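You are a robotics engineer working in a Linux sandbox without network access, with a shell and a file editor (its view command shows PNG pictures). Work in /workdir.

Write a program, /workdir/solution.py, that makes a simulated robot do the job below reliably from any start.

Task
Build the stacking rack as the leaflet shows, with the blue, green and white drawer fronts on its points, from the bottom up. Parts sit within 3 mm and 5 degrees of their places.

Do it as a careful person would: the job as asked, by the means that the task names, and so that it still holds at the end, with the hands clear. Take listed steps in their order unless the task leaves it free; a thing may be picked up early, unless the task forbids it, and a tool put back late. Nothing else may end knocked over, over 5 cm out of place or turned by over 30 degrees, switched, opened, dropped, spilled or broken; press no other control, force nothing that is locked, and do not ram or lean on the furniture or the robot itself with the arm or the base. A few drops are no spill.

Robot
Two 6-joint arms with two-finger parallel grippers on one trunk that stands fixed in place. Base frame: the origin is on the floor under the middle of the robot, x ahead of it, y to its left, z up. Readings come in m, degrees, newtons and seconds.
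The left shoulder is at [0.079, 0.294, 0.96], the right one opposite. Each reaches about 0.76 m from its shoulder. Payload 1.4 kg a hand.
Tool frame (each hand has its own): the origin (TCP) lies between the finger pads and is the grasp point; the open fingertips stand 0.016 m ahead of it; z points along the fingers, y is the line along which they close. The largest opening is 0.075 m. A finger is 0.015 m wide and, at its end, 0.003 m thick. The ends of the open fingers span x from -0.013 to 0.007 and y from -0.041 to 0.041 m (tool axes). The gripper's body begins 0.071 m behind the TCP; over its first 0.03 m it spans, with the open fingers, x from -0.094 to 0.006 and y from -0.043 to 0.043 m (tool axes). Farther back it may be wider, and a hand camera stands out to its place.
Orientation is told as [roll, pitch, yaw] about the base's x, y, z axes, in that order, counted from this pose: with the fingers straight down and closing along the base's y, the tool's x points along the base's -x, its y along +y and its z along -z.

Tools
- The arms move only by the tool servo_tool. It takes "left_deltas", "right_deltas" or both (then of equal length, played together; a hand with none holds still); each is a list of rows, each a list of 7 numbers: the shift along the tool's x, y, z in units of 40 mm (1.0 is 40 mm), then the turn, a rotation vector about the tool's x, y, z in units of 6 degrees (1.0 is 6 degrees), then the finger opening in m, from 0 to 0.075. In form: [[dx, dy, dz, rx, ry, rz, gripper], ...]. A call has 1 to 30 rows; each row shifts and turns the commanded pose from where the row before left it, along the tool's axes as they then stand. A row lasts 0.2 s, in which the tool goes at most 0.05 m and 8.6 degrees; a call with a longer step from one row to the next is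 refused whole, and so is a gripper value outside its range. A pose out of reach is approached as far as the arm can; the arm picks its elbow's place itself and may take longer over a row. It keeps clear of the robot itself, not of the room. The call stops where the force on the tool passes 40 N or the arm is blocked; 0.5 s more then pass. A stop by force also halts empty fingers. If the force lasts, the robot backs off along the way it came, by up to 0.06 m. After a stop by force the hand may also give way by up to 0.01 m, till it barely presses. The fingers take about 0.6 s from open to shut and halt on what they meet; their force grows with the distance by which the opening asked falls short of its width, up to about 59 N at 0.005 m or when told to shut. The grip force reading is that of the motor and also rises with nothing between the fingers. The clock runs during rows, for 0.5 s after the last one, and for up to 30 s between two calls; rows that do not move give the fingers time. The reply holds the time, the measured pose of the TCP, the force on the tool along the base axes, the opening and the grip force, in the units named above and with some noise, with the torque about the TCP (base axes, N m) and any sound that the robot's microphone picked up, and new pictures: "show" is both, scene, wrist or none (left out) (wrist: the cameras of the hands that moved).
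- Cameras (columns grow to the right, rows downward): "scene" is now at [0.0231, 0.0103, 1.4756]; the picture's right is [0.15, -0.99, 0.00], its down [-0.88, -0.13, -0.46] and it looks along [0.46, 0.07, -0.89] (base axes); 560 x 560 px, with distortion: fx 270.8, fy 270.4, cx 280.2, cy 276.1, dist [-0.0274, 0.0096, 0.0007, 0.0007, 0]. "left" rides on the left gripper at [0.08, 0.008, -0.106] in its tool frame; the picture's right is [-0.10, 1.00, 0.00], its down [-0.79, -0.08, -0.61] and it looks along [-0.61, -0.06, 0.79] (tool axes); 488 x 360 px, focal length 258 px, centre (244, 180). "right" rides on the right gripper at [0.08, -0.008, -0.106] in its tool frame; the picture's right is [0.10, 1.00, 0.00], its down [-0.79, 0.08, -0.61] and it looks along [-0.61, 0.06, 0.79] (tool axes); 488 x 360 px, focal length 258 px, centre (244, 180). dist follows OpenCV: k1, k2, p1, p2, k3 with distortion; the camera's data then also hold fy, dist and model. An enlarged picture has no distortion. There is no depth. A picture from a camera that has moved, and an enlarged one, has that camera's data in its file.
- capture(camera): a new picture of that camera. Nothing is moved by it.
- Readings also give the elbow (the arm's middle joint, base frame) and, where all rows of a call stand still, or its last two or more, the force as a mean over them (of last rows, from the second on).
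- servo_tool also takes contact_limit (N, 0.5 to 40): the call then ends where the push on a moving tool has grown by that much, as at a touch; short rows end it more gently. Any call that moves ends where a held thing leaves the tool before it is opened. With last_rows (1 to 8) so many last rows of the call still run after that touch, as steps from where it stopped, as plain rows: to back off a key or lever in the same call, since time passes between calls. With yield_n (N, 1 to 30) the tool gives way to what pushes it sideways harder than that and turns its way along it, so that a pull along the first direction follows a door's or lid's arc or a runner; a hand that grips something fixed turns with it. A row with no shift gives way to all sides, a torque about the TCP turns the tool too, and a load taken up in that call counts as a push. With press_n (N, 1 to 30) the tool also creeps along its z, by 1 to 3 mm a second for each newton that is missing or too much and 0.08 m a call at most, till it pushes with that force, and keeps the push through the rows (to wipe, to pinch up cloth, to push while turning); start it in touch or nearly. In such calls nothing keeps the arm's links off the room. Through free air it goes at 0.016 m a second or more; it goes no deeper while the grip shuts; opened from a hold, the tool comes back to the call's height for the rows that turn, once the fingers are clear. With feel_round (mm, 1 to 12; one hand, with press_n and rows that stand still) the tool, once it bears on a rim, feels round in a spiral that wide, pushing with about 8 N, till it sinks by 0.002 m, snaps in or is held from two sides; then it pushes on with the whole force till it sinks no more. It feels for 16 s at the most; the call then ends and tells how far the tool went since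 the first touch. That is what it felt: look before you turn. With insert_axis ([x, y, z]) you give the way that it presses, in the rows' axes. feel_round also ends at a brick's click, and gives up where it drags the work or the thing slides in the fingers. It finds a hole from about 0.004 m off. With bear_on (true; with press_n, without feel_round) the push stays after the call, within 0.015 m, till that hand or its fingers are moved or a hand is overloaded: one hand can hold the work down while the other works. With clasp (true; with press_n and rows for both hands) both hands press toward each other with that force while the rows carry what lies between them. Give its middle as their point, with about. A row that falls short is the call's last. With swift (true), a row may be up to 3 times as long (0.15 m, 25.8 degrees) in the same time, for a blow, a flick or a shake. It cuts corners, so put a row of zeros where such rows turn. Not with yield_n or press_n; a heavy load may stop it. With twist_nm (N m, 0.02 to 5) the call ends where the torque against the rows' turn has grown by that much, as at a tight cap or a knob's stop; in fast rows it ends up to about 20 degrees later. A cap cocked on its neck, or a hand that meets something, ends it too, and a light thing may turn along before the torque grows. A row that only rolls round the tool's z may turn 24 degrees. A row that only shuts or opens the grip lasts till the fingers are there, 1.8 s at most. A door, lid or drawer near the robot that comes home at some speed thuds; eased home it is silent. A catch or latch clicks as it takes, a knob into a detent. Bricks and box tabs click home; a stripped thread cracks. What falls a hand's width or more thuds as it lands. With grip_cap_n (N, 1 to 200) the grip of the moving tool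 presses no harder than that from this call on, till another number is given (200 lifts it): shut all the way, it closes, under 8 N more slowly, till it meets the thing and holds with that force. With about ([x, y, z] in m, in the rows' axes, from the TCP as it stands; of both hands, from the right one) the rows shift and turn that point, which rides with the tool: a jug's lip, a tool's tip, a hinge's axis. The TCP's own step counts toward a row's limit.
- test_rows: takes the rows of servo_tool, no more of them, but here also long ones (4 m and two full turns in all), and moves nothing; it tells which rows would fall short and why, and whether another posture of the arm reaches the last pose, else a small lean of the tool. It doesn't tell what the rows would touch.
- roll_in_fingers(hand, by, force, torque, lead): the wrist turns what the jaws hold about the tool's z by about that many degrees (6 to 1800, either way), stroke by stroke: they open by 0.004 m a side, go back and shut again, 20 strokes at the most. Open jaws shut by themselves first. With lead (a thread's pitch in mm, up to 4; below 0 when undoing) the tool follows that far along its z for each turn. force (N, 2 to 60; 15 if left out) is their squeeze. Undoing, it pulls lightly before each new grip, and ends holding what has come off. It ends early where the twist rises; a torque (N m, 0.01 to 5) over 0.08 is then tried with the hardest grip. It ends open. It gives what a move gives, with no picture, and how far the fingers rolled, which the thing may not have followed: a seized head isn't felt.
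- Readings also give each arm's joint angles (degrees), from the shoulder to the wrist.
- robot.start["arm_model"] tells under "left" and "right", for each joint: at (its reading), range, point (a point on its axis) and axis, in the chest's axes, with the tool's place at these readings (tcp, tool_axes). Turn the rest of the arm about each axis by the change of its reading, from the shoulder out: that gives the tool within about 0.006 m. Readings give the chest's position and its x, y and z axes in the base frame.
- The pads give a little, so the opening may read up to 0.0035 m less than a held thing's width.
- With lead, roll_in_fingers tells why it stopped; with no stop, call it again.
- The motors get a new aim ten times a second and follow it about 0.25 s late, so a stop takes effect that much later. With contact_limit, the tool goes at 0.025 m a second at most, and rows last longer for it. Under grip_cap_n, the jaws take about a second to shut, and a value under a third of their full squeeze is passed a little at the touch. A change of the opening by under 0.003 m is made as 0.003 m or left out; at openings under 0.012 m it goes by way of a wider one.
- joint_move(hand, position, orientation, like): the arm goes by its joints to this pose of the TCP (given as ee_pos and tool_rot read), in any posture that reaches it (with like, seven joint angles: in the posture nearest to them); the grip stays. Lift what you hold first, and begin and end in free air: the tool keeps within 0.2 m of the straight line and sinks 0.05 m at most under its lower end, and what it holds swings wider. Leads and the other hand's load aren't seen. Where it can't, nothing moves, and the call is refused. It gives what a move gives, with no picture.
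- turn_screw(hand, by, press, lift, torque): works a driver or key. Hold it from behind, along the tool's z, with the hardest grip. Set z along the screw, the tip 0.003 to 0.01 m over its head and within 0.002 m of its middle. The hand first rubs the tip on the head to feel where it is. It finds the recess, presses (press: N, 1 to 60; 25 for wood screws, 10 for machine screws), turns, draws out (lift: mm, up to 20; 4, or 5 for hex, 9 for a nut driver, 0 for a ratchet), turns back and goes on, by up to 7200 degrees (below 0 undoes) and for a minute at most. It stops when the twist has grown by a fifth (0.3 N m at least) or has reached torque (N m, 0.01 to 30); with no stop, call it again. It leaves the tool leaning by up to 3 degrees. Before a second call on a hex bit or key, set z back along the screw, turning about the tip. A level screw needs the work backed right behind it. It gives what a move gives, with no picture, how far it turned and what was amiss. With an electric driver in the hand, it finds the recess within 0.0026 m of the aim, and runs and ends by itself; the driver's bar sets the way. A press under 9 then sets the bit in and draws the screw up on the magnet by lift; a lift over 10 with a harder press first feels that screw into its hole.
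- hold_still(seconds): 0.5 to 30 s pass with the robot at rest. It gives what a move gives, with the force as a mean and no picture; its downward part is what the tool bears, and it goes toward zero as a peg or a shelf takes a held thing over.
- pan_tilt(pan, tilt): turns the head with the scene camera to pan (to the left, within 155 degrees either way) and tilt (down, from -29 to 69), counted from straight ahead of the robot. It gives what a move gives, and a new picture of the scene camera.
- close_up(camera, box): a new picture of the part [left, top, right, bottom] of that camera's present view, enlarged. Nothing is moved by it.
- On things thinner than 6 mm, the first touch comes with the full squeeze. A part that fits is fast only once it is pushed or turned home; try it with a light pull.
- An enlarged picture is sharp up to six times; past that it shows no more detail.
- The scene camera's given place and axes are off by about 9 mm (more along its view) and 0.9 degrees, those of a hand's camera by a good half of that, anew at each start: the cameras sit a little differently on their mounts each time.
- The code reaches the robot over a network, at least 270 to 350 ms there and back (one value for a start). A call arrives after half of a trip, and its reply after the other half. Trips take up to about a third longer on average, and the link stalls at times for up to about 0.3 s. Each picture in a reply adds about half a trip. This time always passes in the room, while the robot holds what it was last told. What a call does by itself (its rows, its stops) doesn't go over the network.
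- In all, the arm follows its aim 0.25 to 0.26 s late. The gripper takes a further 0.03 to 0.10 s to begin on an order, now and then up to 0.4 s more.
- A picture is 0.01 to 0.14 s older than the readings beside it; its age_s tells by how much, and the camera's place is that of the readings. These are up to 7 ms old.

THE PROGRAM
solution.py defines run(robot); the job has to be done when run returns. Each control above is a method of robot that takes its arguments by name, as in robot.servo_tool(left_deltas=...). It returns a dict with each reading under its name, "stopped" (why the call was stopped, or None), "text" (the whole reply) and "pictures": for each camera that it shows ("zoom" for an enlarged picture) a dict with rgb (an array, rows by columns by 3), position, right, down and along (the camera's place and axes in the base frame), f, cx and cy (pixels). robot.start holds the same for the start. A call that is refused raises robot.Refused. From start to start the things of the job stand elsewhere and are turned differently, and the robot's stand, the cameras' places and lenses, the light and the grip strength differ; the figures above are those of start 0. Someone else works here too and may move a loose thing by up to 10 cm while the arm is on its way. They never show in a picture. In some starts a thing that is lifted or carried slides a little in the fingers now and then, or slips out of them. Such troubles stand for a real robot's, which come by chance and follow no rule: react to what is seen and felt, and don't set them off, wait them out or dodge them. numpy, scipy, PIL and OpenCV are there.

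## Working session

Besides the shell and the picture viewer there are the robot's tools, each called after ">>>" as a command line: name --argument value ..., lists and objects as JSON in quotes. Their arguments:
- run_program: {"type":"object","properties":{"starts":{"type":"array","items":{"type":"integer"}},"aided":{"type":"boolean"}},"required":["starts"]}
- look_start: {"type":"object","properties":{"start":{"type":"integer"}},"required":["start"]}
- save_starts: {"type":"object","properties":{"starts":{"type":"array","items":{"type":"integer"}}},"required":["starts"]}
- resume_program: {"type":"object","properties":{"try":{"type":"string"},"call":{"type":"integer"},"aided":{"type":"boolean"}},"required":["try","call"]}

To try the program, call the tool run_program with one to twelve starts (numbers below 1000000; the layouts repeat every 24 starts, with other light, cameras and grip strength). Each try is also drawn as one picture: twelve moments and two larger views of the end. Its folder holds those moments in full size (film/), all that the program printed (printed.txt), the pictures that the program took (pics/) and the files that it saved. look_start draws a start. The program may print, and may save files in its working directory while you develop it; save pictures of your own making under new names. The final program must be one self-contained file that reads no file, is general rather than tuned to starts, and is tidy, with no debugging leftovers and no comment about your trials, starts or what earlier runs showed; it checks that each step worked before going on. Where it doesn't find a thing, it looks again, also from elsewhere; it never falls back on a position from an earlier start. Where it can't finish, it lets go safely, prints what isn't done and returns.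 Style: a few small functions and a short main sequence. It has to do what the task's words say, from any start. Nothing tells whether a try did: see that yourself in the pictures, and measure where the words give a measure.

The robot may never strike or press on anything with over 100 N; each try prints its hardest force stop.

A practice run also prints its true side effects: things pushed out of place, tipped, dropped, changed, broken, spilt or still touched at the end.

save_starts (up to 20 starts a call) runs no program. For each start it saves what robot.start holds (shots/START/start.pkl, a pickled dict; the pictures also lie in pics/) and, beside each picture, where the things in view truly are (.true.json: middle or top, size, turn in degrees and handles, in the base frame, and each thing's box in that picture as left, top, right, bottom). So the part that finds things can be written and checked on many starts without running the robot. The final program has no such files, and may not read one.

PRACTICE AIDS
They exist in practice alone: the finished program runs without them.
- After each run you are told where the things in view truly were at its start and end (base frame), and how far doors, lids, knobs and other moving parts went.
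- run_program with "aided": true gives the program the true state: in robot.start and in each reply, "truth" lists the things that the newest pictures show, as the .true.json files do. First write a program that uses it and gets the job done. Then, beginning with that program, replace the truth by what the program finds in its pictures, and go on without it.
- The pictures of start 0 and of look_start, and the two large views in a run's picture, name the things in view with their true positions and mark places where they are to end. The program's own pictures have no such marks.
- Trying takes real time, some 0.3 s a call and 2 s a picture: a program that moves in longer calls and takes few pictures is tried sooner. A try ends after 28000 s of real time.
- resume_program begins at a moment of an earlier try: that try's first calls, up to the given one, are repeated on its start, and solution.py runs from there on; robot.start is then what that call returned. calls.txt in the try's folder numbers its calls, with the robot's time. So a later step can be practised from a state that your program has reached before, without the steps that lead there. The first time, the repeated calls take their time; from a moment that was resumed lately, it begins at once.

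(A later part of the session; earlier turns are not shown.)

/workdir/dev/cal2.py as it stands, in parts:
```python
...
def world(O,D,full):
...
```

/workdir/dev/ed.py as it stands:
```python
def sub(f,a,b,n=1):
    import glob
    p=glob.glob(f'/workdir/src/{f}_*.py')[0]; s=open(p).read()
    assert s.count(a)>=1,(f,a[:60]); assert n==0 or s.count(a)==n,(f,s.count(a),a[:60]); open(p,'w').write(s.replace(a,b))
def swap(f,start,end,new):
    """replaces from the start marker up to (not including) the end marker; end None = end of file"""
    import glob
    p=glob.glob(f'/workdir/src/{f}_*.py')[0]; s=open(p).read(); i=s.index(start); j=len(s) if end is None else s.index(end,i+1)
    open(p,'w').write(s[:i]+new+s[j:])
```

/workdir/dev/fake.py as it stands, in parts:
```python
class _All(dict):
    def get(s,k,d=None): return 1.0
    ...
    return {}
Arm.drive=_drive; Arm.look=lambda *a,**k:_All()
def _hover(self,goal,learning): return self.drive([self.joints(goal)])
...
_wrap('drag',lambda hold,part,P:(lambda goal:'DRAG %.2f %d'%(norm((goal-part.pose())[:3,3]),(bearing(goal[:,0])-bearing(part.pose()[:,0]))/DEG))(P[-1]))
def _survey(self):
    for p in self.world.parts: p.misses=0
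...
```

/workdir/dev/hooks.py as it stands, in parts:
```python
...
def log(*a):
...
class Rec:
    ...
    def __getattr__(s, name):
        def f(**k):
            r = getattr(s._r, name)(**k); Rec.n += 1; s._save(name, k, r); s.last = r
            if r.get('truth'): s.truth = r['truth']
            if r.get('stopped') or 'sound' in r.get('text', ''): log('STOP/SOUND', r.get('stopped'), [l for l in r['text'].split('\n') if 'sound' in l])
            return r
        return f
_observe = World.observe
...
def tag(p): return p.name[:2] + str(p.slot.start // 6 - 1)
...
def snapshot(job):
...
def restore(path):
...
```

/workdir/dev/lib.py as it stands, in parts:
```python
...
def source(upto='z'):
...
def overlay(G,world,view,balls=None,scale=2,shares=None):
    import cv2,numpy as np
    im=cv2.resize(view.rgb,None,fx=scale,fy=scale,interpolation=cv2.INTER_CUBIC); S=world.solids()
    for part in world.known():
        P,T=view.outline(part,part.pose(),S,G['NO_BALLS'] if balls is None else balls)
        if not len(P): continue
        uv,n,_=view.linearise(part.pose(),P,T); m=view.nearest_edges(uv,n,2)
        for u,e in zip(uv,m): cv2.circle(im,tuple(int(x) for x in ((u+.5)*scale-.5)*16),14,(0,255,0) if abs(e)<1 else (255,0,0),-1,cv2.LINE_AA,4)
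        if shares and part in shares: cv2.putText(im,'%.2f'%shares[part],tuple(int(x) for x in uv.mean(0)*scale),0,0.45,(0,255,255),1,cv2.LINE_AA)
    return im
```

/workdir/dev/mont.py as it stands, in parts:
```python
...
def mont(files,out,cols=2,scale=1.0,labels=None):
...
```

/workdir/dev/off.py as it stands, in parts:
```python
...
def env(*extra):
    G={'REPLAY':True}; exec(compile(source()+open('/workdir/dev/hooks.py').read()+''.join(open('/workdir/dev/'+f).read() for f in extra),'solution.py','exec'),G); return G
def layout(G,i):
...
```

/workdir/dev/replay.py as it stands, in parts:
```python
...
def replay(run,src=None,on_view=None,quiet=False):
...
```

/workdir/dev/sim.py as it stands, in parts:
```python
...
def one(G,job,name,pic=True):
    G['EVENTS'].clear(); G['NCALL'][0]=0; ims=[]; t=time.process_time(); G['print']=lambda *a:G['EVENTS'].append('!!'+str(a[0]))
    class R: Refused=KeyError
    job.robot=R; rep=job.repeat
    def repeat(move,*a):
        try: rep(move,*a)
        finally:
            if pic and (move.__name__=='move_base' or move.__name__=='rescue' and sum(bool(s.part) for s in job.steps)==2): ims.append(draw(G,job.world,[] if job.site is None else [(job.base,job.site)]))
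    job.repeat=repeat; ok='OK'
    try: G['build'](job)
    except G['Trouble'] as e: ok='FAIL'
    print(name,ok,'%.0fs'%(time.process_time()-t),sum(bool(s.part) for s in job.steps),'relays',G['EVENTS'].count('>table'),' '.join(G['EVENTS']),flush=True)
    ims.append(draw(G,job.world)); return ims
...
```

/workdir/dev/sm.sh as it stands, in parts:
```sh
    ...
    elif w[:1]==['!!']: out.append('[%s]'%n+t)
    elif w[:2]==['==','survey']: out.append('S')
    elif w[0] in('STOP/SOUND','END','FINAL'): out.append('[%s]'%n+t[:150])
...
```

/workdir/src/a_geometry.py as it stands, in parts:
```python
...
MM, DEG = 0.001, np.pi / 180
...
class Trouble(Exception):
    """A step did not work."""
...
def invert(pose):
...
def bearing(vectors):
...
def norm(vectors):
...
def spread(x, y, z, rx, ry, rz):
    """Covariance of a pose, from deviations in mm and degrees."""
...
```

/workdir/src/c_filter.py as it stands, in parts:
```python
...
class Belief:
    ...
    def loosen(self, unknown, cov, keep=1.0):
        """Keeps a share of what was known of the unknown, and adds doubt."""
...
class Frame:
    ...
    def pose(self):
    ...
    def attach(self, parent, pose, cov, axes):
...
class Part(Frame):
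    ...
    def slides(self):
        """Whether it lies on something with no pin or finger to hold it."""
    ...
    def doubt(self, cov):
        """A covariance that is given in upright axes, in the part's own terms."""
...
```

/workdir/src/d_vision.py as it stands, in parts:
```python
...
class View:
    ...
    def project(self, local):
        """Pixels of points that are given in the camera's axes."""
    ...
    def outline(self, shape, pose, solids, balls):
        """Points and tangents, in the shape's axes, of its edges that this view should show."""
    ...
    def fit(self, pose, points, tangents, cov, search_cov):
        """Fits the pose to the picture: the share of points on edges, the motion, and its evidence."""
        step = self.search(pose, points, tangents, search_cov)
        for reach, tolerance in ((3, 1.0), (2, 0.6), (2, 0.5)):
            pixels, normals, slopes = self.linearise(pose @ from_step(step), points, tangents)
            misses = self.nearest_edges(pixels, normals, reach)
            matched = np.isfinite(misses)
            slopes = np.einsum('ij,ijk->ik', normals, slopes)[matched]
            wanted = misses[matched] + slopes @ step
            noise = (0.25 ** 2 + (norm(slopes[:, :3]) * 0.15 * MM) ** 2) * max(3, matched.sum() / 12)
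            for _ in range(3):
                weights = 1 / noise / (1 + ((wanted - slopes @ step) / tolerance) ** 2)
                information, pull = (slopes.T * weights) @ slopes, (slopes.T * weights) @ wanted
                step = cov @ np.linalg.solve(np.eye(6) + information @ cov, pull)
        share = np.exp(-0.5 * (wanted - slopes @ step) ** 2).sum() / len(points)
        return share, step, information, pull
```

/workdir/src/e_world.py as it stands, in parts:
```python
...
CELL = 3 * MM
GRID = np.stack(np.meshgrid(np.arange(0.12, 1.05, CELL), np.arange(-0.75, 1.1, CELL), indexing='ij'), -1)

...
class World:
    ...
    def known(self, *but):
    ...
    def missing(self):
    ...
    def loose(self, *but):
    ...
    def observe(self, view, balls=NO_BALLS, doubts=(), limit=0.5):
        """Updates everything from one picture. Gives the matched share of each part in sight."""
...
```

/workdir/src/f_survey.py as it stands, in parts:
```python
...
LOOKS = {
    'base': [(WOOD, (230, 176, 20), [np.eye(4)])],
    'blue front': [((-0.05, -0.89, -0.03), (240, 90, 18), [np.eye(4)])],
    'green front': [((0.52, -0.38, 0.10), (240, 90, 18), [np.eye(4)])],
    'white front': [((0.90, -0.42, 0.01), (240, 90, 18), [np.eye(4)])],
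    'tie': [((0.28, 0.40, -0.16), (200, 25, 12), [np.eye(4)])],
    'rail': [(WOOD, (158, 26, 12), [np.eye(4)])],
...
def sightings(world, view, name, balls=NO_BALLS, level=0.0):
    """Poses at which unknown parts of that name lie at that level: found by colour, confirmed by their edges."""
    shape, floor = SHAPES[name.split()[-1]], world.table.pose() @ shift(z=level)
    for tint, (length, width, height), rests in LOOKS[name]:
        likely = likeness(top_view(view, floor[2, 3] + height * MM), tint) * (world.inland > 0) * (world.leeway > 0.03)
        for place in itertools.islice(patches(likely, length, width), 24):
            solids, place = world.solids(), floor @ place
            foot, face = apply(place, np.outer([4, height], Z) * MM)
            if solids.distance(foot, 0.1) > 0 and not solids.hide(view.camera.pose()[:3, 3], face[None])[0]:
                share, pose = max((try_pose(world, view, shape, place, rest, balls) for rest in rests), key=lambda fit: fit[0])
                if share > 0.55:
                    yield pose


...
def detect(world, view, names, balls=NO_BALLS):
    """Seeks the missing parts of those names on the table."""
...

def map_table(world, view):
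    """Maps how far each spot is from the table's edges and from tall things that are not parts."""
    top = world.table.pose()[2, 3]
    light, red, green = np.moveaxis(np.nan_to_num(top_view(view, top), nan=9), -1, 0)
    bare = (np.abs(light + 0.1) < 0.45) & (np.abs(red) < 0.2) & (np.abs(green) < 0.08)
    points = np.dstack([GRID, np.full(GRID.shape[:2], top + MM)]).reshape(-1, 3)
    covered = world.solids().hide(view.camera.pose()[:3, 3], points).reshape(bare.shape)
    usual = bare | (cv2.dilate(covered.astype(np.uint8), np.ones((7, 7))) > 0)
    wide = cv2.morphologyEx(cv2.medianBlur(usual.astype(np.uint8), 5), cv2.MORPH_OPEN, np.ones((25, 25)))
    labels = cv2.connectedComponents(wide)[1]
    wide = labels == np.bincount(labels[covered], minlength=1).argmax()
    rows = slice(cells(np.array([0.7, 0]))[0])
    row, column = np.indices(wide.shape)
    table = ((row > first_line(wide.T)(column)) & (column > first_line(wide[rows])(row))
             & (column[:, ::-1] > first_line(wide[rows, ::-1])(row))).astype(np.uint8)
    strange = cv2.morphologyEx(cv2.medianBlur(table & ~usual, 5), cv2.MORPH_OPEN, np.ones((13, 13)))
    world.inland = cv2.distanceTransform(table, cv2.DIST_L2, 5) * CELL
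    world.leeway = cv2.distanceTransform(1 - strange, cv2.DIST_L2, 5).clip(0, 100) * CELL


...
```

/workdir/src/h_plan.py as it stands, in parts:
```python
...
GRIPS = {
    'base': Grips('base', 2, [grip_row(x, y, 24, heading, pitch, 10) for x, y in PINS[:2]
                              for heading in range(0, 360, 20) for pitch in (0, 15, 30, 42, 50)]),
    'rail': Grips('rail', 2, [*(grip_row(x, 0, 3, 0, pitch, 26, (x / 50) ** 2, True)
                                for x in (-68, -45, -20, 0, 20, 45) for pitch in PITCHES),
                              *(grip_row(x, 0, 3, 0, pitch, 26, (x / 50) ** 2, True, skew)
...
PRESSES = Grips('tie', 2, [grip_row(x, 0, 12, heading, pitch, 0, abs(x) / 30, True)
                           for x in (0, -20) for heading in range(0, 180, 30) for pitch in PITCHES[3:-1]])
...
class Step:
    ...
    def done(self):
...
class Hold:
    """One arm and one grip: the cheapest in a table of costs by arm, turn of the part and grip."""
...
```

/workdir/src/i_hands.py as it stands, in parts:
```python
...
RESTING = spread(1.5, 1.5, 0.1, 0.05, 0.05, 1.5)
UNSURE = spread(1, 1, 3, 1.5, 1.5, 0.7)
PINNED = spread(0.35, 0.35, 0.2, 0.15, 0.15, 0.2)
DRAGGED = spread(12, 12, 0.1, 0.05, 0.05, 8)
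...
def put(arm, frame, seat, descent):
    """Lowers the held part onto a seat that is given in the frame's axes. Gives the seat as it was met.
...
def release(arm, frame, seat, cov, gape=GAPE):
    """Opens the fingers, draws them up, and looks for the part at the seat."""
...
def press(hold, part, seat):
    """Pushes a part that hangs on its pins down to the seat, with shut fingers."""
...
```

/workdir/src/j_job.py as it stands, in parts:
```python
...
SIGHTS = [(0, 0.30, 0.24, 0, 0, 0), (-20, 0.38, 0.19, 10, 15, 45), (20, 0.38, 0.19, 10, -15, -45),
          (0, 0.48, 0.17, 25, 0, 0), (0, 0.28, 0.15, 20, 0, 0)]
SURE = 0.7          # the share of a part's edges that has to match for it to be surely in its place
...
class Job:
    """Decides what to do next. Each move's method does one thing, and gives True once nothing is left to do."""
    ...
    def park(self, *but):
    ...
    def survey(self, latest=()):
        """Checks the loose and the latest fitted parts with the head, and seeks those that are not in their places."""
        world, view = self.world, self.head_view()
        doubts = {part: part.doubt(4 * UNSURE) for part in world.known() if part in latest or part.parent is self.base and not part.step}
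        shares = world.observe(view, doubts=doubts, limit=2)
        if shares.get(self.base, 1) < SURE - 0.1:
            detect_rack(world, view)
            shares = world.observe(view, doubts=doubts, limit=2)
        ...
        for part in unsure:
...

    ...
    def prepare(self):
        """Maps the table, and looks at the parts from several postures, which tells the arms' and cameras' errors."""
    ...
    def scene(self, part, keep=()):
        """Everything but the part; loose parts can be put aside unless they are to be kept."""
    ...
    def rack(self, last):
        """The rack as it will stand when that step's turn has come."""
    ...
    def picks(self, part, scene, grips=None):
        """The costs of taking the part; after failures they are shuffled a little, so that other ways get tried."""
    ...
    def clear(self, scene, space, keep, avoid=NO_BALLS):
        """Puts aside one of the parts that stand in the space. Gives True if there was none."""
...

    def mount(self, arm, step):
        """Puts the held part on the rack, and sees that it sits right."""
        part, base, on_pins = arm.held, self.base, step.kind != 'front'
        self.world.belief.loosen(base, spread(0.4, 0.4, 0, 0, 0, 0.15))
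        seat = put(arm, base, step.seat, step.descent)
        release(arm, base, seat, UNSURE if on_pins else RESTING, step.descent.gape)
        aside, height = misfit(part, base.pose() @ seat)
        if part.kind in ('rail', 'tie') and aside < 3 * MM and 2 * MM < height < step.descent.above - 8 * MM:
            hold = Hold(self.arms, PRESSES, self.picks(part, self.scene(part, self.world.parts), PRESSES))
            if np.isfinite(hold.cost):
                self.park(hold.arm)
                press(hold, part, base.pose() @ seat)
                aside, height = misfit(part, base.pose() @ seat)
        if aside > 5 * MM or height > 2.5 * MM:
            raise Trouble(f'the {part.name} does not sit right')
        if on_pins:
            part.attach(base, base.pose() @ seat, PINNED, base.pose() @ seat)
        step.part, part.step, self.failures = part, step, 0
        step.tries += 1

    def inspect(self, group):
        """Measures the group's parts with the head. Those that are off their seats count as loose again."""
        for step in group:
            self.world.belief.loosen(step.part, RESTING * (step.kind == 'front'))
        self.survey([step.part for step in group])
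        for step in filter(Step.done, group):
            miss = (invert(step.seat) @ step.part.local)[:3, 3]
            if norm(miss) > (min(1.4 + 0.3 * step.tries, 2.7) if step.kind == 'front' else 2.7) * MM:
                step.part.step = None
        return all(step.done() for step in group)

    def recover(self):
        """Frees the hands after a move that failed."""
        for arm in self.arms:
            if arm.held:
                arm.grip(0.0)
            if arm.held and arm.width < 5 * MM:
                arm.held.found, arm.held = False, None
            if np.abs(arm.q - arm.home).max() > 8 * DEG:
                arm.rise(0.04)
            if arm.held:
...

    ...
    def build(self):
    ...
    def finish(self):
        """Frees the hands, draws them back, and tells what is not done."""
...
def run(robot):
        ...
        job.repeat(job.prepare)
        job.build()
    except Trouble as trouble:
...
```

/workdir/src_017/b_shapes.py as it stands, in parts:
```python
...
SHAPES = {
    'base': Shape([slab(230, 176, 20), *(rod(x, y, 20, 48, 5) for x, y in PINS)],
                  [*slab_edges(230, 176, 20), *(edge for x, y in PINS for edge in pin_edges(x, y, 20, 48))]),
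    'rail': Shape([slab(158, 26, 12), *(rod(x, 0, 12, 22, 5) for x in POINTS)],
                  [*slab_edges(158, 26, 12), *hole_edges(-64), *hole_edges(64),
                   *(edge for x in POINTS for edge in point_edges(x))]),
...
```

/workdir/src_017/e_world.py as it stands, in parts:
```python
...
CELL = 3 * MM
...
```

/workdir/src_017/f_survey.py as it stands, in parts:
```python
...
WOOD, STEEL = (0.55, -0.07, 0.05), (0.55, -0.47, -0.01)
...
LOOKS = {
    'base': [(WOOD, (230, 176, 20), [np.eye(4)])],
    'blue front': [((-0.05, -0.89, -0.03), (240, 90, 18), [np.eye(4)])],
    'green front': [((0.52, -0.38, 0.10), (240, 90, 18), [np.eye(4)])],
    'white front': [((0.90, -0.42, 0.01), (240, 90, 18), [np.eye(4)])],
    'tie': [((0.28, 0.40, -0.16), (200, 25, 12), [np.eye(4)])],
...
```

```bash
cd /workdir/dev; cat > e4.py <<'E'
from ed import *
sub('i',"PINNED = ","RAISED = spread(0.5, 0.5, 6, 2, 2, 0.3)\nPINNED = ")
sub('j','''        doubts = {part: part.doubt(4 * UNSURE) for part in world.known() if part in latest or part.parent is self.base and not part.step}
''','''        doubts = {part: part.doubt(4 * UNSURE) for part in world.loose() if part.parent is self.base}
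        doubts.update({part: part.doubt(RAISED) for part in latest if not part.slides()})
''')
sub('j',"< SURE - 0.1:","< SURE:")
swap('j','    def mount(self','    def recover','''    def mount(self, arm, step):
        """Puts the held part on the rack."""
        part = arm.held
        self.world.belief.loosen(self.base, spread(0.4, 0.4, 0, 0, 0, 0.15))
        seat = put(arm, self.base, step.seat, step.descent)
        release(arm, self.base, seat, RESTING if step.kind == 'front' else UNSURE, step.descent.gape)
        self.settle(part, step)
        self.failures = 0

    def settle(self, part, step):
        """Presses a part down if it hangs on its pins, and counts it as fitted if it then sits right."""
        def seat():
            seats = self.base.pose() @ step.seat @ GRIPS[step.kind].turns
            return seats[norm((seats - part.pose())[:, :3, 0]).argmin()]

        step.tries += 1
        aside, height = misfit(part, seat())
        if part.kind in ('rail', 'tie') and aside < 3 * MM and 2 * MM < height < step.descent.above - 8 * MM:
            hold = Hold(self.arms, PRESSES, self.picks(part, self.scene(part, self.world.parts), PRESSES))
            if np.isfinite(hold.cost):
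                self.park(hold.arm)
                press(hold, part, seat())
                aside, height = misfit(part, seat())
        if aside > 5 * MM or height > 2.5 * MM:
            raise Trouble(f'the {part.name} does not sit right')
        if part.kind != 'front':
            part.attach(self.base, seat(), PINNED, seat())
        step.part, part.step = part, step

    def inspect(self, group):
        """Measures the group's parts with the head. A front that is off its seat counts as loose again."""
        for step in group:
            self.world.belief.loosen(step.part, RESTING * (step.kind == 'front'))
        self.survey([step.part for step in group])
        off = [step for step in group if step.done()
               and norm((invert(step.seat) @ step.part.local)[:3, 3]) > min(1.5 + 0.3 * step.tries, 2.7) * MM]
        for step in off:
            step.part.step = None
        for step in off:
            if step.kind != 'front':
                self.settle(step.part, step)
        return not off and all(step.done() for step in group)

''')
E
python3 e4.py; cat > full.py <<'E'
def _say(name,text):
    f=globals()[name]
    def g(*a,**k):
        log('>>',name,text(*a,**k),'t=%.0f'%Rec.me.last.get('time',0) if hasattr(Rec.me,'_r') and 'last' in vars(Rec.me) else ''); return f(*a,**k)
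    globals()[name]=g
def _pitch(T): return np.degrees(np.arccos(-T[2,2]))
_say('clasp',lambda hold,part:'%s %s cost %.1f skew %d pitch %.0f at %s grip %s head %.0f'%(hold.arm.side,tag(part),hold.cost,hold.span>hold.width,_pitch(part.pose()@hold.pose),part.pose()[:3,3].round(3),(hold.grips.poses[hold.row][:3,3]/MM).round(),bearing(hold.pose[:,1])/DEG%180-90))
_say('put',lambda arm,frame,seat,*a,**k:'%s %s'%(tag(arm.held),(frame.pose()@seat)[:3,3].round(3)))
_say('pull',lambda arm,rail,p,h,way:'%s %s %s'%(tag(rail),p,way))
_say('drag',lambda hold,part,P:(lambda goal:'%s %d'%((goal-part.pose())[:3,3],(bearing(goal[:,0])-bearing(part.pose()[:,0]))/DEG))(P[-1]))
_say('press',lambda hold,part,seat:tag(part))
_say('release',lambda arm,*a,**k:'width %.1f'%(arm.width/MM))
_say('detect_rack',lambda *a:'')
_misfit=misfit
def misfit(part,seat):
    out=_misfit(part,seat); log('  misfit %.1f %.1f'%(out[0]/MM,out[1]/MM)); return out
_print=print
def print(*a,**k):
    if 'file' not in k: log('!!',*a); a=('[%d]'%Rec.n,*a)
    _print(*a,**k)
def _snap(name):
    f=getattr(Job,name)
    def g(self,*a,**k):
        if name in('fit','move_base','rescue'): snapshot(self)
        log('==',name,'done',sum(s.done() for s in self.steps))
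        if name=='inspect': _fronts(self,'wrist')
        out=f(self,*a,**k)
        if name=='inspect': _fronts(self,'head'); log('  offs',*['%s %s'%(tag(s.part),((invert(s.seat)@s.part.local)[:3,3]/MM).round(1)) for s in a[0]],out)
        if name=='survey' and self.world.missing(): log('MISSING',*map(tag,self.world.missing()))
        return out
    setattr(Job,name,g)
def _fronts(job,what):
    p=[s.part for s in job.steps if s.kind=='front' and s.part]
    if not p or p[-1].parent is not job.base: return
    p=p[-1]; t=Rec.seen; k=p.name.split()[0]; s=''
    if k in t and 'base' in t: s='true %s'%((np.array(t[k])-t['base'])@job.base.pose()[:3,:2]*1000).round(1)
    log('FRONT',what,tag(p),(p.local[:2,3]/MM).round(1),s)
for _n in ('inspect','fit','move_base','rescue','survey','seek'): _snap(_n)
_run=run
RESUME=None
def run(robot):
    robot=Rec(robot)
    try:
        if RESUME:
            job=restore(RESUME); Rec.base=int(RESUME[-8:-4])
            try: globals().get('PRELUDE',lambda job:0)(job); job.build()
            finally: job.finish()
        else: _run(robot)
    except Exception:
        log(_tb.format_exc()); print('CRASH',_tb.format_exc()[-200:])
    finally:
        log('END calls',Rec.n,'cpu %.0f'%_tm.process_time())
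E
python3 - <<'E'
s=open('hooks.py').read()
s=s.replace("            if r.get('truth'): s.truth = r['truth']\n","""            if r.get('truth'):
                s.truth = r['truth']
                for o in s.truth: Rec.seen[o['name'].split()[0 if 'front' in o['name'] else -1]] = o.get('centre')
""").replace("    n = 0\n","    n = 0; seen = {}\n")
open('hooks.py','w').write(s)
s=open('sm.sh').read()
s=s.replace("    elif w[:2]==['==','survey']","    elif w[:2]==['FRONT','head']: out.append('{%s}'%t[11:].replace('  ',' ').replace('[ ','['))\n    elif w[:2] in(['==','seek'],['>>','detect_rack']) or w[0]=='MISSING': out.append('[%s]'%n+t[:40])\n    elif w[:2]==['==','survey']")
open('sm.sh','w').write(s)
s=open('lib.py').read().replace("view.outline(part,part.pose()","view.outline(part.shape if hasattr(part,'step') else part,part.pose()"); open('lib.py','w').write(s)
s=open('fake.py').read().replace("def _survey(self):","def _survey(self,latest=()):").replace("Arm.drive=_drive;","check_hold=lambda *a:None\nArm.drive=_drive;"); open('fake.py','w').write(s)
s=open('sim.py').read().replace("G['build'](job)","job.build()").replace("bool(s.part)","s.done()"); open('sim.py','w').write(s)
E
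cat off.py; cat relayout.py | head -30
```

```text
from lib import *
import numpy as np, cv2
def env(*extra):
    G={'REPLAY':True}; exec(compile(source()+open('/workdir/dev/hooks.py').read()+''.join(open('/workdir/dev/'+f).read() for f in extra),'solution.py','exec'),G); return G
def layout(G,i):
    job=G['restore'](f'/workdir/lay/{i}.pkl'); job.groups=G['leaflet'](); job.steps=sum(job.groups,[]); return job
COL={'base':(200,170,110),'blue front':(40,70,160),'green front':(90,160,100),'white front':(170,170,170),'tie':(220,50,40),'rail':(220,140,0),'post':(60,60,60)}
def draw(G,w,extra=(),S=420,circles=(0.49,0.69)):
    H,W=int(0.9*S),int(1.55*S); f=lambda p:np.c_[(0.9-p[...,1]).ravel()*S,(1.0-p[...,0]).ravel()*S].round().astype(np.int32)
    v,u=np.mgrid[:H,:W]; c=G['cells'](np.dstack([1.0-v/S,0.9-u/S])); im=np.full((H,W,3),215,np.uint8); im[w.inland[c]>0]=255; im[w.leeway[c]<=0]=(150,120,200)
    for y in(-.3,.3):
        for r in circles: cv2.circle(im,tuple(f(np.array([[.06,y]]))[0].tolist()),int(r*S),(150,200,255) if y>0 else (255,190,190),1,cv2.LINE_AA)
    for p,T,fill in [(p,p.pose(),1) for p in w.known()]+[(p,T,0) for p,T in extra]:
        s=p.shape.solids[0]; hx,hy=s[3]+s[6],s[4]+s[6]; P=f(G['apply'](T,np.array([[hx,hy,s[2]],[-hx,hy,s[2]],[-hx,-hy,s[2]],[hx,-hy,s[2]]])))
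        if fill: cv2.fillPoly(im,[P],COL[p.name],cv2.LINE_AA); cv2.putText(im,str(p.slot.start//6-1),tuple((P.mean(0)+[4,-4]).astype(int).tolist()),0,0.35,(0,0,0),1,cv2.LINE_AA)
        else: cv2.polylines(im,[P],True,COL[p.name],1,cv2.LINE_AA)
    return im
if __name__=='__main__':
    G=env(); mont([draw(G,layout(G,i).world) for i in range(12)],'/workdir/v/a.png',3,1,list(range(12)))
"""rebuilds the layouts from the recorded surveys with the present code"""
from replay import *
src=source()+open('/workdir/dev/hooks.py').read()+'''
def run(robot):
    robot=Rec(robot); job=Job(robot); w=job.world; global JOB; JOB=job
    robot.servo_tool(left_deltas=0,show='none') ; robot.servo_tool(right_deltas=0,show='none')
    job.park=lambda *a:None; job.survey(); del job.park
    rep=robot._r
    while rep.n+1<len(rep.calls):
        rep.n+=1; r=rep.get(rep.n); arm=job.arms['right_deltas' in rep.calls[rep.n][1]]; arm.sense(r)
        if r.get('pictures'): arm.look(r,limit=0.7)
'''
os.makedirs('/workdir/lay',exist_ok=True)
for i in map(int,sys.argv[1:]):
    G=replay(f'014_start{72+i}',src,quiet=True); job=G['JOB']
    print(i,[p.name for p in job.world.parts if not p.found],[(G['tag'](p),p.misses) for p in job.world.parts if p.misses],job.world.table.pose()[2,3].round(4))
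    with open(f'/workdir/lay/{i}.pkl','wb') as f: G['_P'](f).dump(job)
```

```bash
cd /workdir/dev; python3 - <<'E'
s=open('relayout.py').read().replace("job.park=lambda *a:None; job.survey(); del job.park","job.park=job.seek=lambda *a:None; SIGHTS.clear(); job.prepare(); del job.park, job.seek"); open('relayout.py','w').write(s)
s=open('off.py').read().replace("job.steps=sum(job.groups,[])","job.steps=list(dict.fromkeys(sum(job.groups,[])))"); open('off.py','w').write(s)
E
(python3 relayout.py 0 1 2 3 4 5; python3 sim.py 0 1 2 3 4 5) > /tmp/o1 2>&1 & (python3 relayout.py 6 7 8 9 10 11; python3 sim.py 6 7 8 9 10 11) > /tmp/o2 2>&1; wait; cat /tmp/o1 /tmp/o2 | cut -c1-520
```

```text
0 ['post'] [] 0.7392
1 [] [] 0.7408
2 [] [] 0.7386
3 [] [] 0.7362
4 [] [] 0.738
5 [] [] 0.7386
Traceback (most recent call last):
  File "/workdir/dev/sim.py", line 18, in <module>
    for i in map(int,sys.argv[1:]): pickle.dump(one(G,layout(G,i),i),open(f'/tmp/sim{i}.pkl','wb'))
                                                ~~~^^^^^^^^^^^^^^^^^
  File "/workdir/dev/sim.py", line 12, in one
    try: job.build()
         ~~~~~~~~~^^
  File "solution.py", line 1782, in build
  File "/workdir/dev/sim.py", line 8, in repeat
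    try: rep(move,*a)
         ~~~^^^^^^^^^
  File "solution.py", line 1766, in repeat
  File "solution.py", line 1678, in fit
    if r.get('truth'): s.truth = r['truth']
    ^^^^^^^^^^^
  File "solution.py", line 1482, in seek
  File "solution.py", line 730, in mosaic
    HAND = np.concatenate([*(ball_row((-6, y, -77), (-85, y, -77), 14) for y in (-33, -11, 11, 33)),
                 ^^^^^^^^^^^^^^
AttributeError: type object 'R' has no attribute 'close_up'
6 [] [] 0.7383
7 [] [] 0.7379
8 [] [] 0.7353
9 [] [] 0.7373
10 [] [] 0.738
11 [] [] 0.7394
6 OK 12s 19 relays 2 L:ti4(0.9) >table DRAG 0.06 27 L:ba0(2.5) L:ra11(0.2) L:ra10(0.2) L:bl1(0.0) L:po14(0.1) R:po13(0.1) L:po15(0.2) L:po12(0.3) R:ra8(0.5) L:ra9(0.7) L:gr2(0.1) L:po18(0.5) R:po16(0.2) R:po19(0.7) >table L:po19(0.0) R:po17(0.6) R:ra7(0.7) L:ra6(2.7s) L:wh3(0.1) L:ti4(0.9) L:ti5(0.7)
7 OK 24s 19 relays 2 L:ti4(2.2) >table DRAG 0.07 -35 L:ba0(2.0) L:ra9(0.2) L:ra7(0.2) L:bl1(0.0) L:po13(0.0) L:po12(0.0) L:po19(0.0) L:po18(0.1) L:ra11(0.1) L:ra10(0.1) L:gr2(0.5) L:po16(0.1) L:po17(0.2) L:po14(0.3) L:po15(0.4) L:ra6(2.0s) L:ti4(1.1) >PULL ra8 0.10 >table L:ra8(0.4) L:wh3(0.1) L:ti4(0.5) L:ti5(3.6)
8 OK 20s 19 relays 3 L:ra10(0.5) >table DRAG 0.23 -55 L:ba0(5.0) L:ra10(0.2) L:ra8(0.3) L:bl1(0.0) L:po13(0.1) L:po17(0.2) L:po19(0.3) L:po12(0.4) L:ra11(0.2) L:ra7(1.1) L:gr2(0.1) L:po15(0.5) R:po18(0.4) L:po16(0.7) R:po14(0.8) R:ra6(1.8) R:ti5(1.4) >PULL ra9 0.16 >table R:ra9(0.6) >table L:ra9(0.1) L:wh3(0.1) L:ti5(1.0) L:ti4(0.5)
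9 OK 18s 19 relays 2 DRAG 0.05 13 L:ba0(2.0) L:ra10(0.2) L:ra11(0.2) L:bl1(0.0) L:po17(0.1) R:po14(0.1) L:po13(0.3) R:po12(0.3) L:ra9(0.2) L:ra8(1.4) L:gr2(0.1) L:po18(0.5) 
   start q[-57.  64.  47.  24.   2.   0.] tcp[ 0.41 -0.24  0.83] gap-11.9 ball119/177 ups[-9. -6. 11. 21. 32. 32.] 
   goal q[-27.  57.  32.  56. -30. -42.] tcp[0.61 0.09 0.95] gap32.0 ball168/177 ups[32. -4. 15. 32. 32. 32.] !!Trouble: the left arm has no clear path. >table L:po18(0.2) R:po16(0.1) L:po15(0.3) R:po19(0.4) R:ra7(2.6s) R:ti5(1.7) >PULL ra6 0.16 >table L:ra6(1.4s) L:wh3(0.1) L:ti5(0.8) L:ti4(1.2)
10 OK 35s 19 relays 3 L:ti4(0.7) >table DRAG 0.05 19 L:ba0(1.8) L:ra11(0.2) L:ra8(0.4) L:bl1(0.0) L:po19(0.1) R:po16(0.0) L:po14(0.2) R:po17(0.1) R:ra10(0.2) R:ra7(0.6) L:gr2(0.1) R:po12(0.4) R:po18(0.0) L:po13(0.4) R:po15(0.2) R:ti5(1.6) >PULL ra9 0.10 >table R:ra9(0.6) R:ti5(1.3) >PULL ra6 0.16 >table R:ra6(1.3) L:wh3(0.1) L:ti4(0.7) L:ti5(0.4)
11 OK 9s 19 relays 0 L:ra9(0.2) L:ra8(0.4) L:bl1(0.0) L:po19(0.1) L:po12(0.0) L:po14(0.0) L:po18(0.0) L:ra11(0.1) R:ra6(1.4) L:gr2(0.0) L:po13(0.3) R:po17(0.1) L:po15(0.4) R:po16(0.4) R:ra10(0.8) R:ra7(3.1) L:wh3(0.1) L:ti5(0.8) L:ti4(1.0)
```

```bash
cd /workdir/dev; cat an3.py; cat dbgroute.py; cat > an10.py <<'E'
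from replay import *
run=sys.argv[1]
src=source()+open('/workdir/dev/hooks.py').read()+'''
_tp=try_pose
def try_pose(world,view,shape,place,rest,balls):
    o=_tp(world,view,shape,place,rest,balls); print('try',[k for k in SHAPES if SHAPES[k] is shape][0],place[:3,3].round(3),'lying' if rest[2,2]<.5 else '','%.2f'%o[0]); return o
def run(robot):
    robot=Rec(robot); job=Job(robot); w=job.world; global JOB,VIEW; JOB=job
    robot.servo_tool(left_deltas=0,show='none') ; robot.servo_tool(right_deltas=0,show='none')
    hv=job.head_view
    def h(): global VIEW; VIEW=hv(); return VIEW
    job.head_view=h
    job.park=job.seek=lambda *a:None; SIGHTS.clear(); job.prepare()
'''
G=replay(run,src,quiet=True); w=G['JOB'].world
Image.fromarray(overlay(G,w,G['VIEW'],None,1)).save('/workdir/v/a.png')
E
python3 an10.py 014_start72
```

```text
from replay import *
import cv2
src=source()+open('hooks.py').read()+'''
_try=try_pose
def try_pose(world,view,part,place,rest,balls):
    s,p=_try(world,view,part,place,rest,balls); global V,W; V,W=view,world
    if part.kind==KIND: print(place[:2,3].round(3),'%.2f'%s)
    return s,p
def run(robot):
    robot=Rec(robot); job=Job(robot); robot.servo_tool(left_deltas=0,show='none') ; robot.servo_tool(right_deltas=0,show='none')
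    job.park=lambda *a:None; job.survey()
KIND=%r
'''.replace("%r",repr(sys.argv[2]))
G=replay(sys.argv[1],src,quiet=True); w,v=G['W'],G['V']
im=overlay(G,w,v,None,1)
t=G['top_view'](v,0.737+0.062); lk=G['likeness'](t,G['STEEL'])
x,y=float(sys.argv[3]),float(sys.argv[4]); uv=v.project(G['apply'](G['invert'](v.camera.pose()),np.array([[x,y,0.79]])))[0].astype(int)
c=G['cells'](np.array([x,y])); print(t[c[0]-3:c[0]+4,c[1]].round(2), w.inland[c])
crop=lambda a:cv2.resize(a[max(uv[1]-100,0):uv[1]+100,uv[0]-150:uv[0]+150],None,fx=2.5,fy=2.5,interpolation=cv2.INTER_CUBIC)
mont([crop(v.rgb),crop(im)],'/workdir/v/a.png',2,1,[0,1])
_route=Arm.route
def route(self,goal,opening):
    try: return _route(self,goal,opening)
    except Trouble:
        solids=self.world.solids(self.held); load=NO_BALLS
        if self.held:
            load=apply(self.held.local,self.held.shape.edges[::3,:3]); load=np.c_[load,np.full(len(load),MM)]
        for n,q in (('start',self.q),('goal',goal)):
            g=self.world.clearance(self.balls(q,opening,load),solids)
            ups=[self.world.clearance(self.balls(self.allowed(self.joints(shift(z=z)@self.pose(q)),3*DEG),opening,load),solids).min()/MM for z in (.01,.03,.06,.1,.15,.21)]
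            EVENTS.append('\n   %s q%s tcp%s gap%.1f ball%d/%d ups%s'%(n,(q/DEG).round(),self.pose(q)[:3,3],g.min()/MM,g.argmin(),len(g),np.round(ups)))
        raise
Arm.route=route
try base [0.61 0.3  0.74]  0.83
try front [0.53 0.58 0.74]  0.97
try front [0.66 0.57 0.74]  0.92
try front [0.4  0.6  0.74]  0.98
try tie [0.45 0.24 0.74]  0.93
try tie [0.38 0.27 0.74]  0.85
try rail [ 0.45 -0.31  0.74]  0.95
try rail [ 0.57 -0.05  0.74]  0.93
try rail [0.66 0.06 0.74]  0.89
try rail [0.77 0.18 0.74]  0.91
try rail [0.49 0.1  0.74]  0.89
try rail [0.45 0.04 0.74]  0.90
try post [ 0.47 -0.16  0.74]  0.70
try post [ 0.38 -0.07  0.74]  0.77
try post [ 0.51 -0.2   0.74]  0.74
try post [ 0.43 -0.05  0.74]  0.79
try post [ 0.63 -0.15  0.74]  0.84
try post [ 0.41 -0.13  0.74]  0.81
try post [ 0.66 -0.21  0.74]  0.81
try post [ 0.85 -0.24  0.74]  0.28
try post [ 0.83 -0.31  0.74]  0.54
try post [0.77 0.28 0.74]  0.43
try post [0.96 0.85 0.74]  0.12
try post [0.72 0.34 0.74]  0.25
try post [0.72 0.32 0.74]  0.36
try post [ 0.83 -0.25  0.74]  0.34
try post [ 0.95 -0.41  0.74]  0.14
try post [0.72 0.36 0.74]  0.40
try post [0.72 0.37 0.74]  0.32
try post [0.73 0.43 0.74]  0.31
try post [0.72 0.29 0.74]  0.35
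try post [0.72 0.33 0.74]  0.33
try post [0.73 0.38 0.74]  0.35
try post [ 0.96 -0.21  0.74]  0.13
try post [0.77 0.67 0.74]  0.33
try post [1.05 0.89 0.74] lying 0.20
try post [1.05 0.89 0.74] lying 0.19
try post [1.05 0.91 0.74] lying 0.18
try post [1.05 0.91 0.74] lying 0.12
try post [ 1.05 -0.23  0.74] lying 0.12
try post [ 1.05 -0.23  0.74] lying 0.11
try post [ 1.02 -0.21  0.74] lying 0.32
try post [ 1.02 -0.21  0.74] lying 0.37
try post [ 0.49 -0.18  0.74] lying 0.47
try post [ 0.49 -0.18  0.74] lying 0.39
try post [1.02 0.89 0.74] lying 0.37
try post [1.02 0.89 0.74] lying 0.25
try post [1.02 0.06 0.74] lying 0.33
try post [1.02 0.06 0.74] lying 0.29
try post [ 0.45 -0.14  0.74] lying 0.31
try post [ 0.45 -0.14  0.74] lying 0.40
try post [1.02 0.15 0.74] lying 0.33
try post [1.02 0.15 0.74] lying 0.37
try post [1.02 0.12 0.74] lying 0.26
try post [1.02 0.12 0.74] lying 0.27
try post [1.02 0.09 0.74] lying 0.27
try post [1.02 0.09 0.74] lying 0.25
try post [1.02 0.01 0.74] lying 0.28
try post [1.02 0.01 0.74] lying 0.28
try post [1.02 0.18 0.74] lying 0.27
try post [1.02 0.18 0.74] lying 0.37
```

View /workdir/v/a.png

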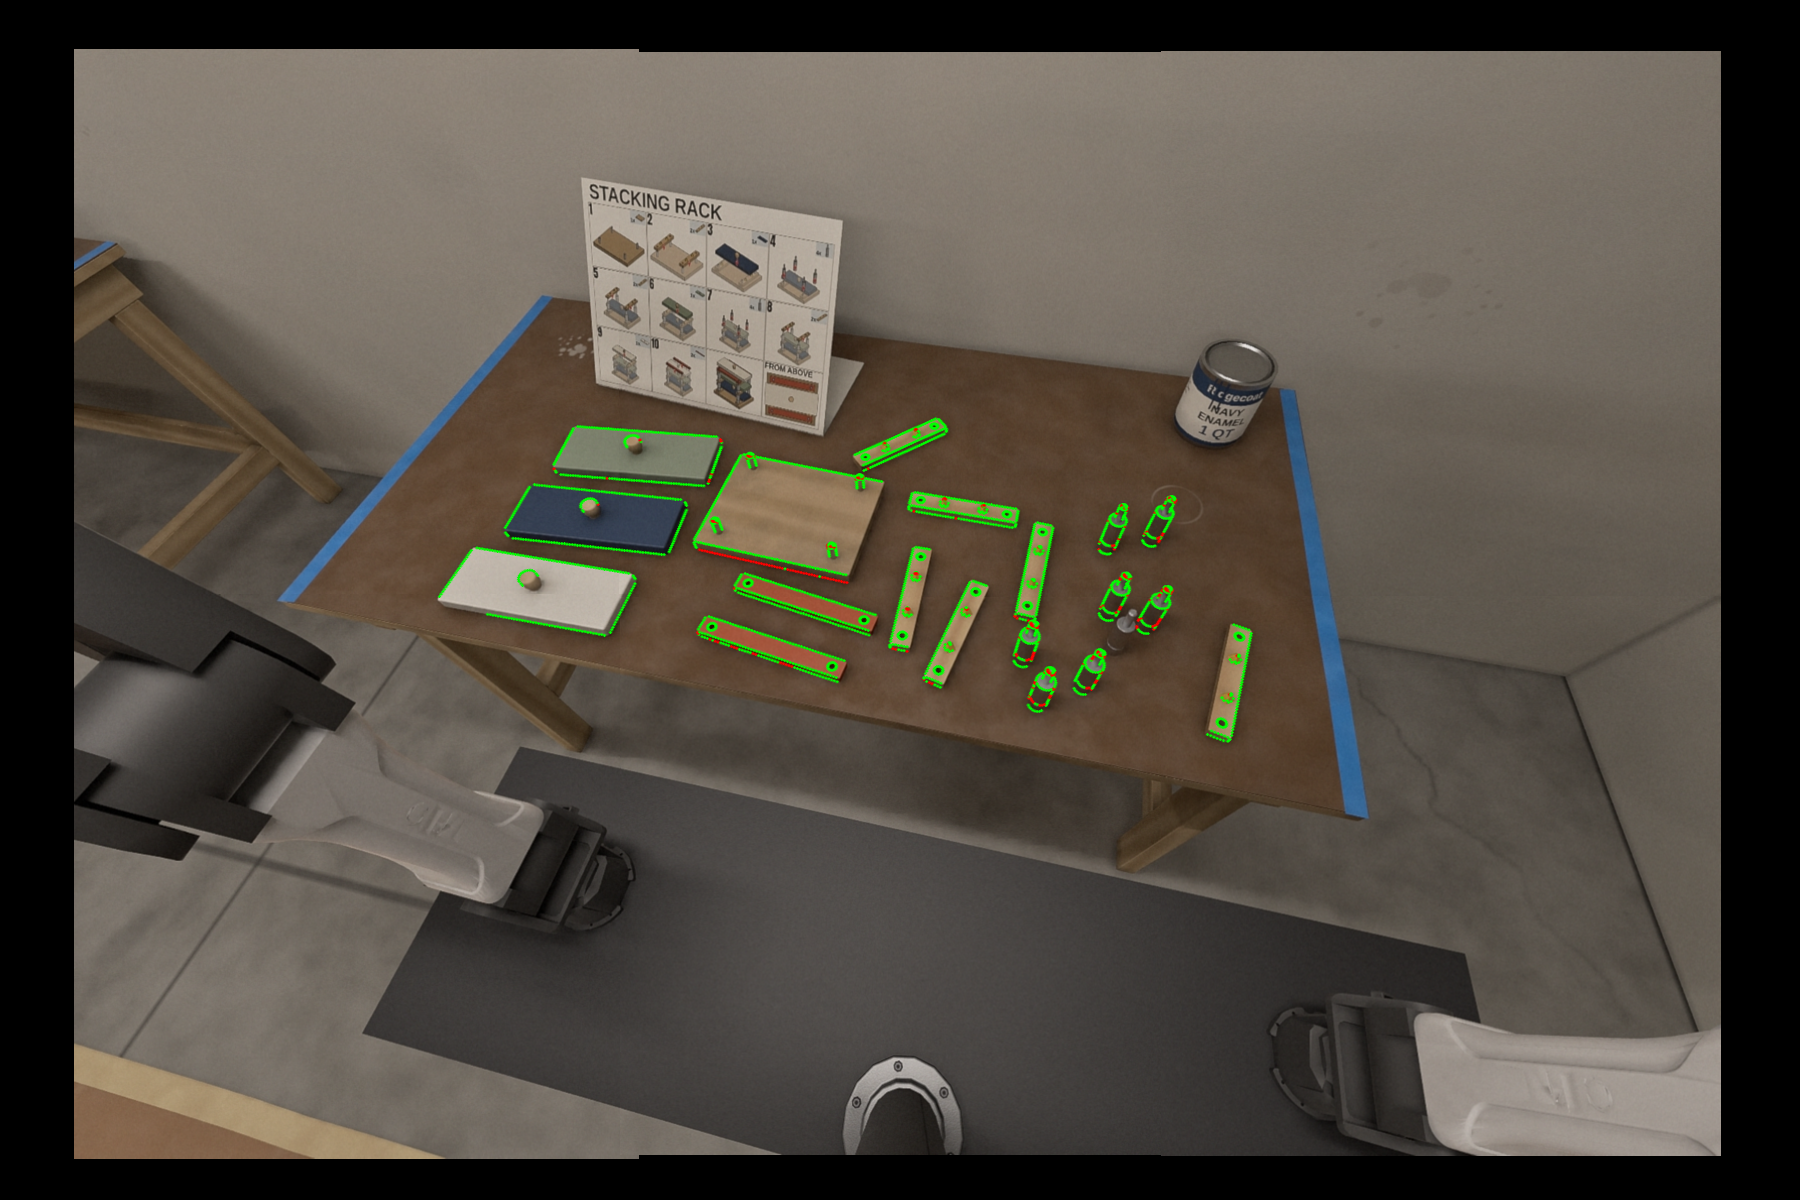

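```bash
cd /workdir/dev; cat > e5.py <<'E'
from ed import *
sub('j','''        map_table(world, view)
        detect(world, view, LOOKS)
        map_table(world, view)
''','''        for _ in range(3):
            map_table(world, view)
            detect(world, view, LOOKS)
''')
sub('f',"if share > 0.55:","if share > 0.6:")
sub('e',"np.arange(0.12, 1.05, CELL)","np.arange(0.12, 0.98, CELL)")
E
python3 e5.py; sed -i 's/^Image.fromarray/if len(sys.argv)<3: Image.fromarray/' an10.py; for i in 72 73 74 75 76 77 78 79 80 81 82 83; do python3 an10.py 014_start$i x | awk '{k=$2; v=$NF; if (v>0.5) a[k]=a[k]" "v} END{for(k in a) printf "%s:%s | ",k,a[k]; print ""}' | sed 's/0\.//g'; done
```

```text
front: 97 92 98 | base: 83 | rail: 95 93 89 91 89 90 | tie: 93 85 | post: 70 77 74 79 84 81 81 54 70 | 
front: 97 96 98 | base: 85 | rail: 88 91 88 95 92 91 | tie: 86 84 | post: 81 83 84 87 82 88 85 84 | 
front: 97 95 98 | base: 84 | rail: 93 93 89 90 87 95 | tie: 89 87 | post: 75 82 83 79 81 79 84 86 | 
front: 97 95 97 | base: 84 | rail: 89 90 94 97 84 88 | tie: 88 88 | post: 79 73 77 75 78 79 84 85 | 
front: 97 94 98 | base: 85 | rail: 88 87 90 91 90 88 | tie: 92 84 | post: 75 79 80 82 78 81 75 87 | 
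front: 97 94 97 | base: 75 | rail: 93 87 92 94 88 92 | tie: 85 75 | post: 83 83 81 87 88 86 84 84 | 
front: 97 93 97 | base: 83 | rail: 87 92 96 93 89 95 | tie: 91 86 | post: 88 87 85 83 85 87 83 88 | 
front: 89 97 99 | base: 59 | rail: 89 84 86 88 82 87 | tie: 90 79 | post: 76 82 77 84 81 77 82 79 | 
front: 98 94 98 | base: 86 | rail: 94 96 89 90 95 83 | tie: 91 90 | post: 77 78 79 79 74 73 74 78 | 
front: 98 94 96 | base: 87 | rail: 95 89 95 92 96 90 | tie: 91 88 | post: 82 77 86 89 76 78 74 84 | 
front: 97 95 97 | base: 86 | rail: 93 93 84 92 85 96 | tie: 88 86 | post: 75 83 78 71 79 79 72 83 | 
front: 96 94 97 | base: 82 | rail: 94 94 91 95 91 88 | tie: 85 83 | post: 82 83 77 73 80 84 79 74 | 
```

```bash
cd /workdir/dev; python3 - <<'E'
from ed import *
sub('f',"    'base': [(WOOD, (230, 176, 20), [np.eye(4)])],\n","")
sub('f',"    'tie': [((0.28","    'base': [(WOOD, (230, 176, 20), [np.eye(4)])],\n    'tie': [((0.28")
E
cat > an11.py <<'E'
import sys,io,contextlib
ims=[]
for r in (72,77,79,83):
    sys.argv=['',f'014_start{r}','x']
    with contextlib.redirect_stdout(io.StringIO()): exec(open('an10.py').read())
    v=G['VIEW']; sh=w.observe(v,limit=2); print(r,'%.2f'%sh[w.base],w.table.pose()[2,3])
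    uv=v.project(G['apply'](G['invert'](v.camera.pose())@w.base.pose(),np.zeros((1,3))))[0].astype(int)
    import cv2
    o=overlay(G,w,v,None,3); raw=cv2.resize(v.rgb,None,fx=3,fy=3,interpolation=cv2.INTER_CUBIC)
    ims+=[a[3*uv[1]-200:3*uv[1]+280,3*uv[0]-360:3*uv[0]+360] for a in (raw,o)]
mont(ims,'/workdir/v/a.png',2,1,list(range(8)))
E
python3 an11.py
```

```text
72 0.83 0.7418269873409487
77 0.83 0.7445802235875886
79 0.81 0.7452906357479354
83 0.82 0.7380112349769994
```

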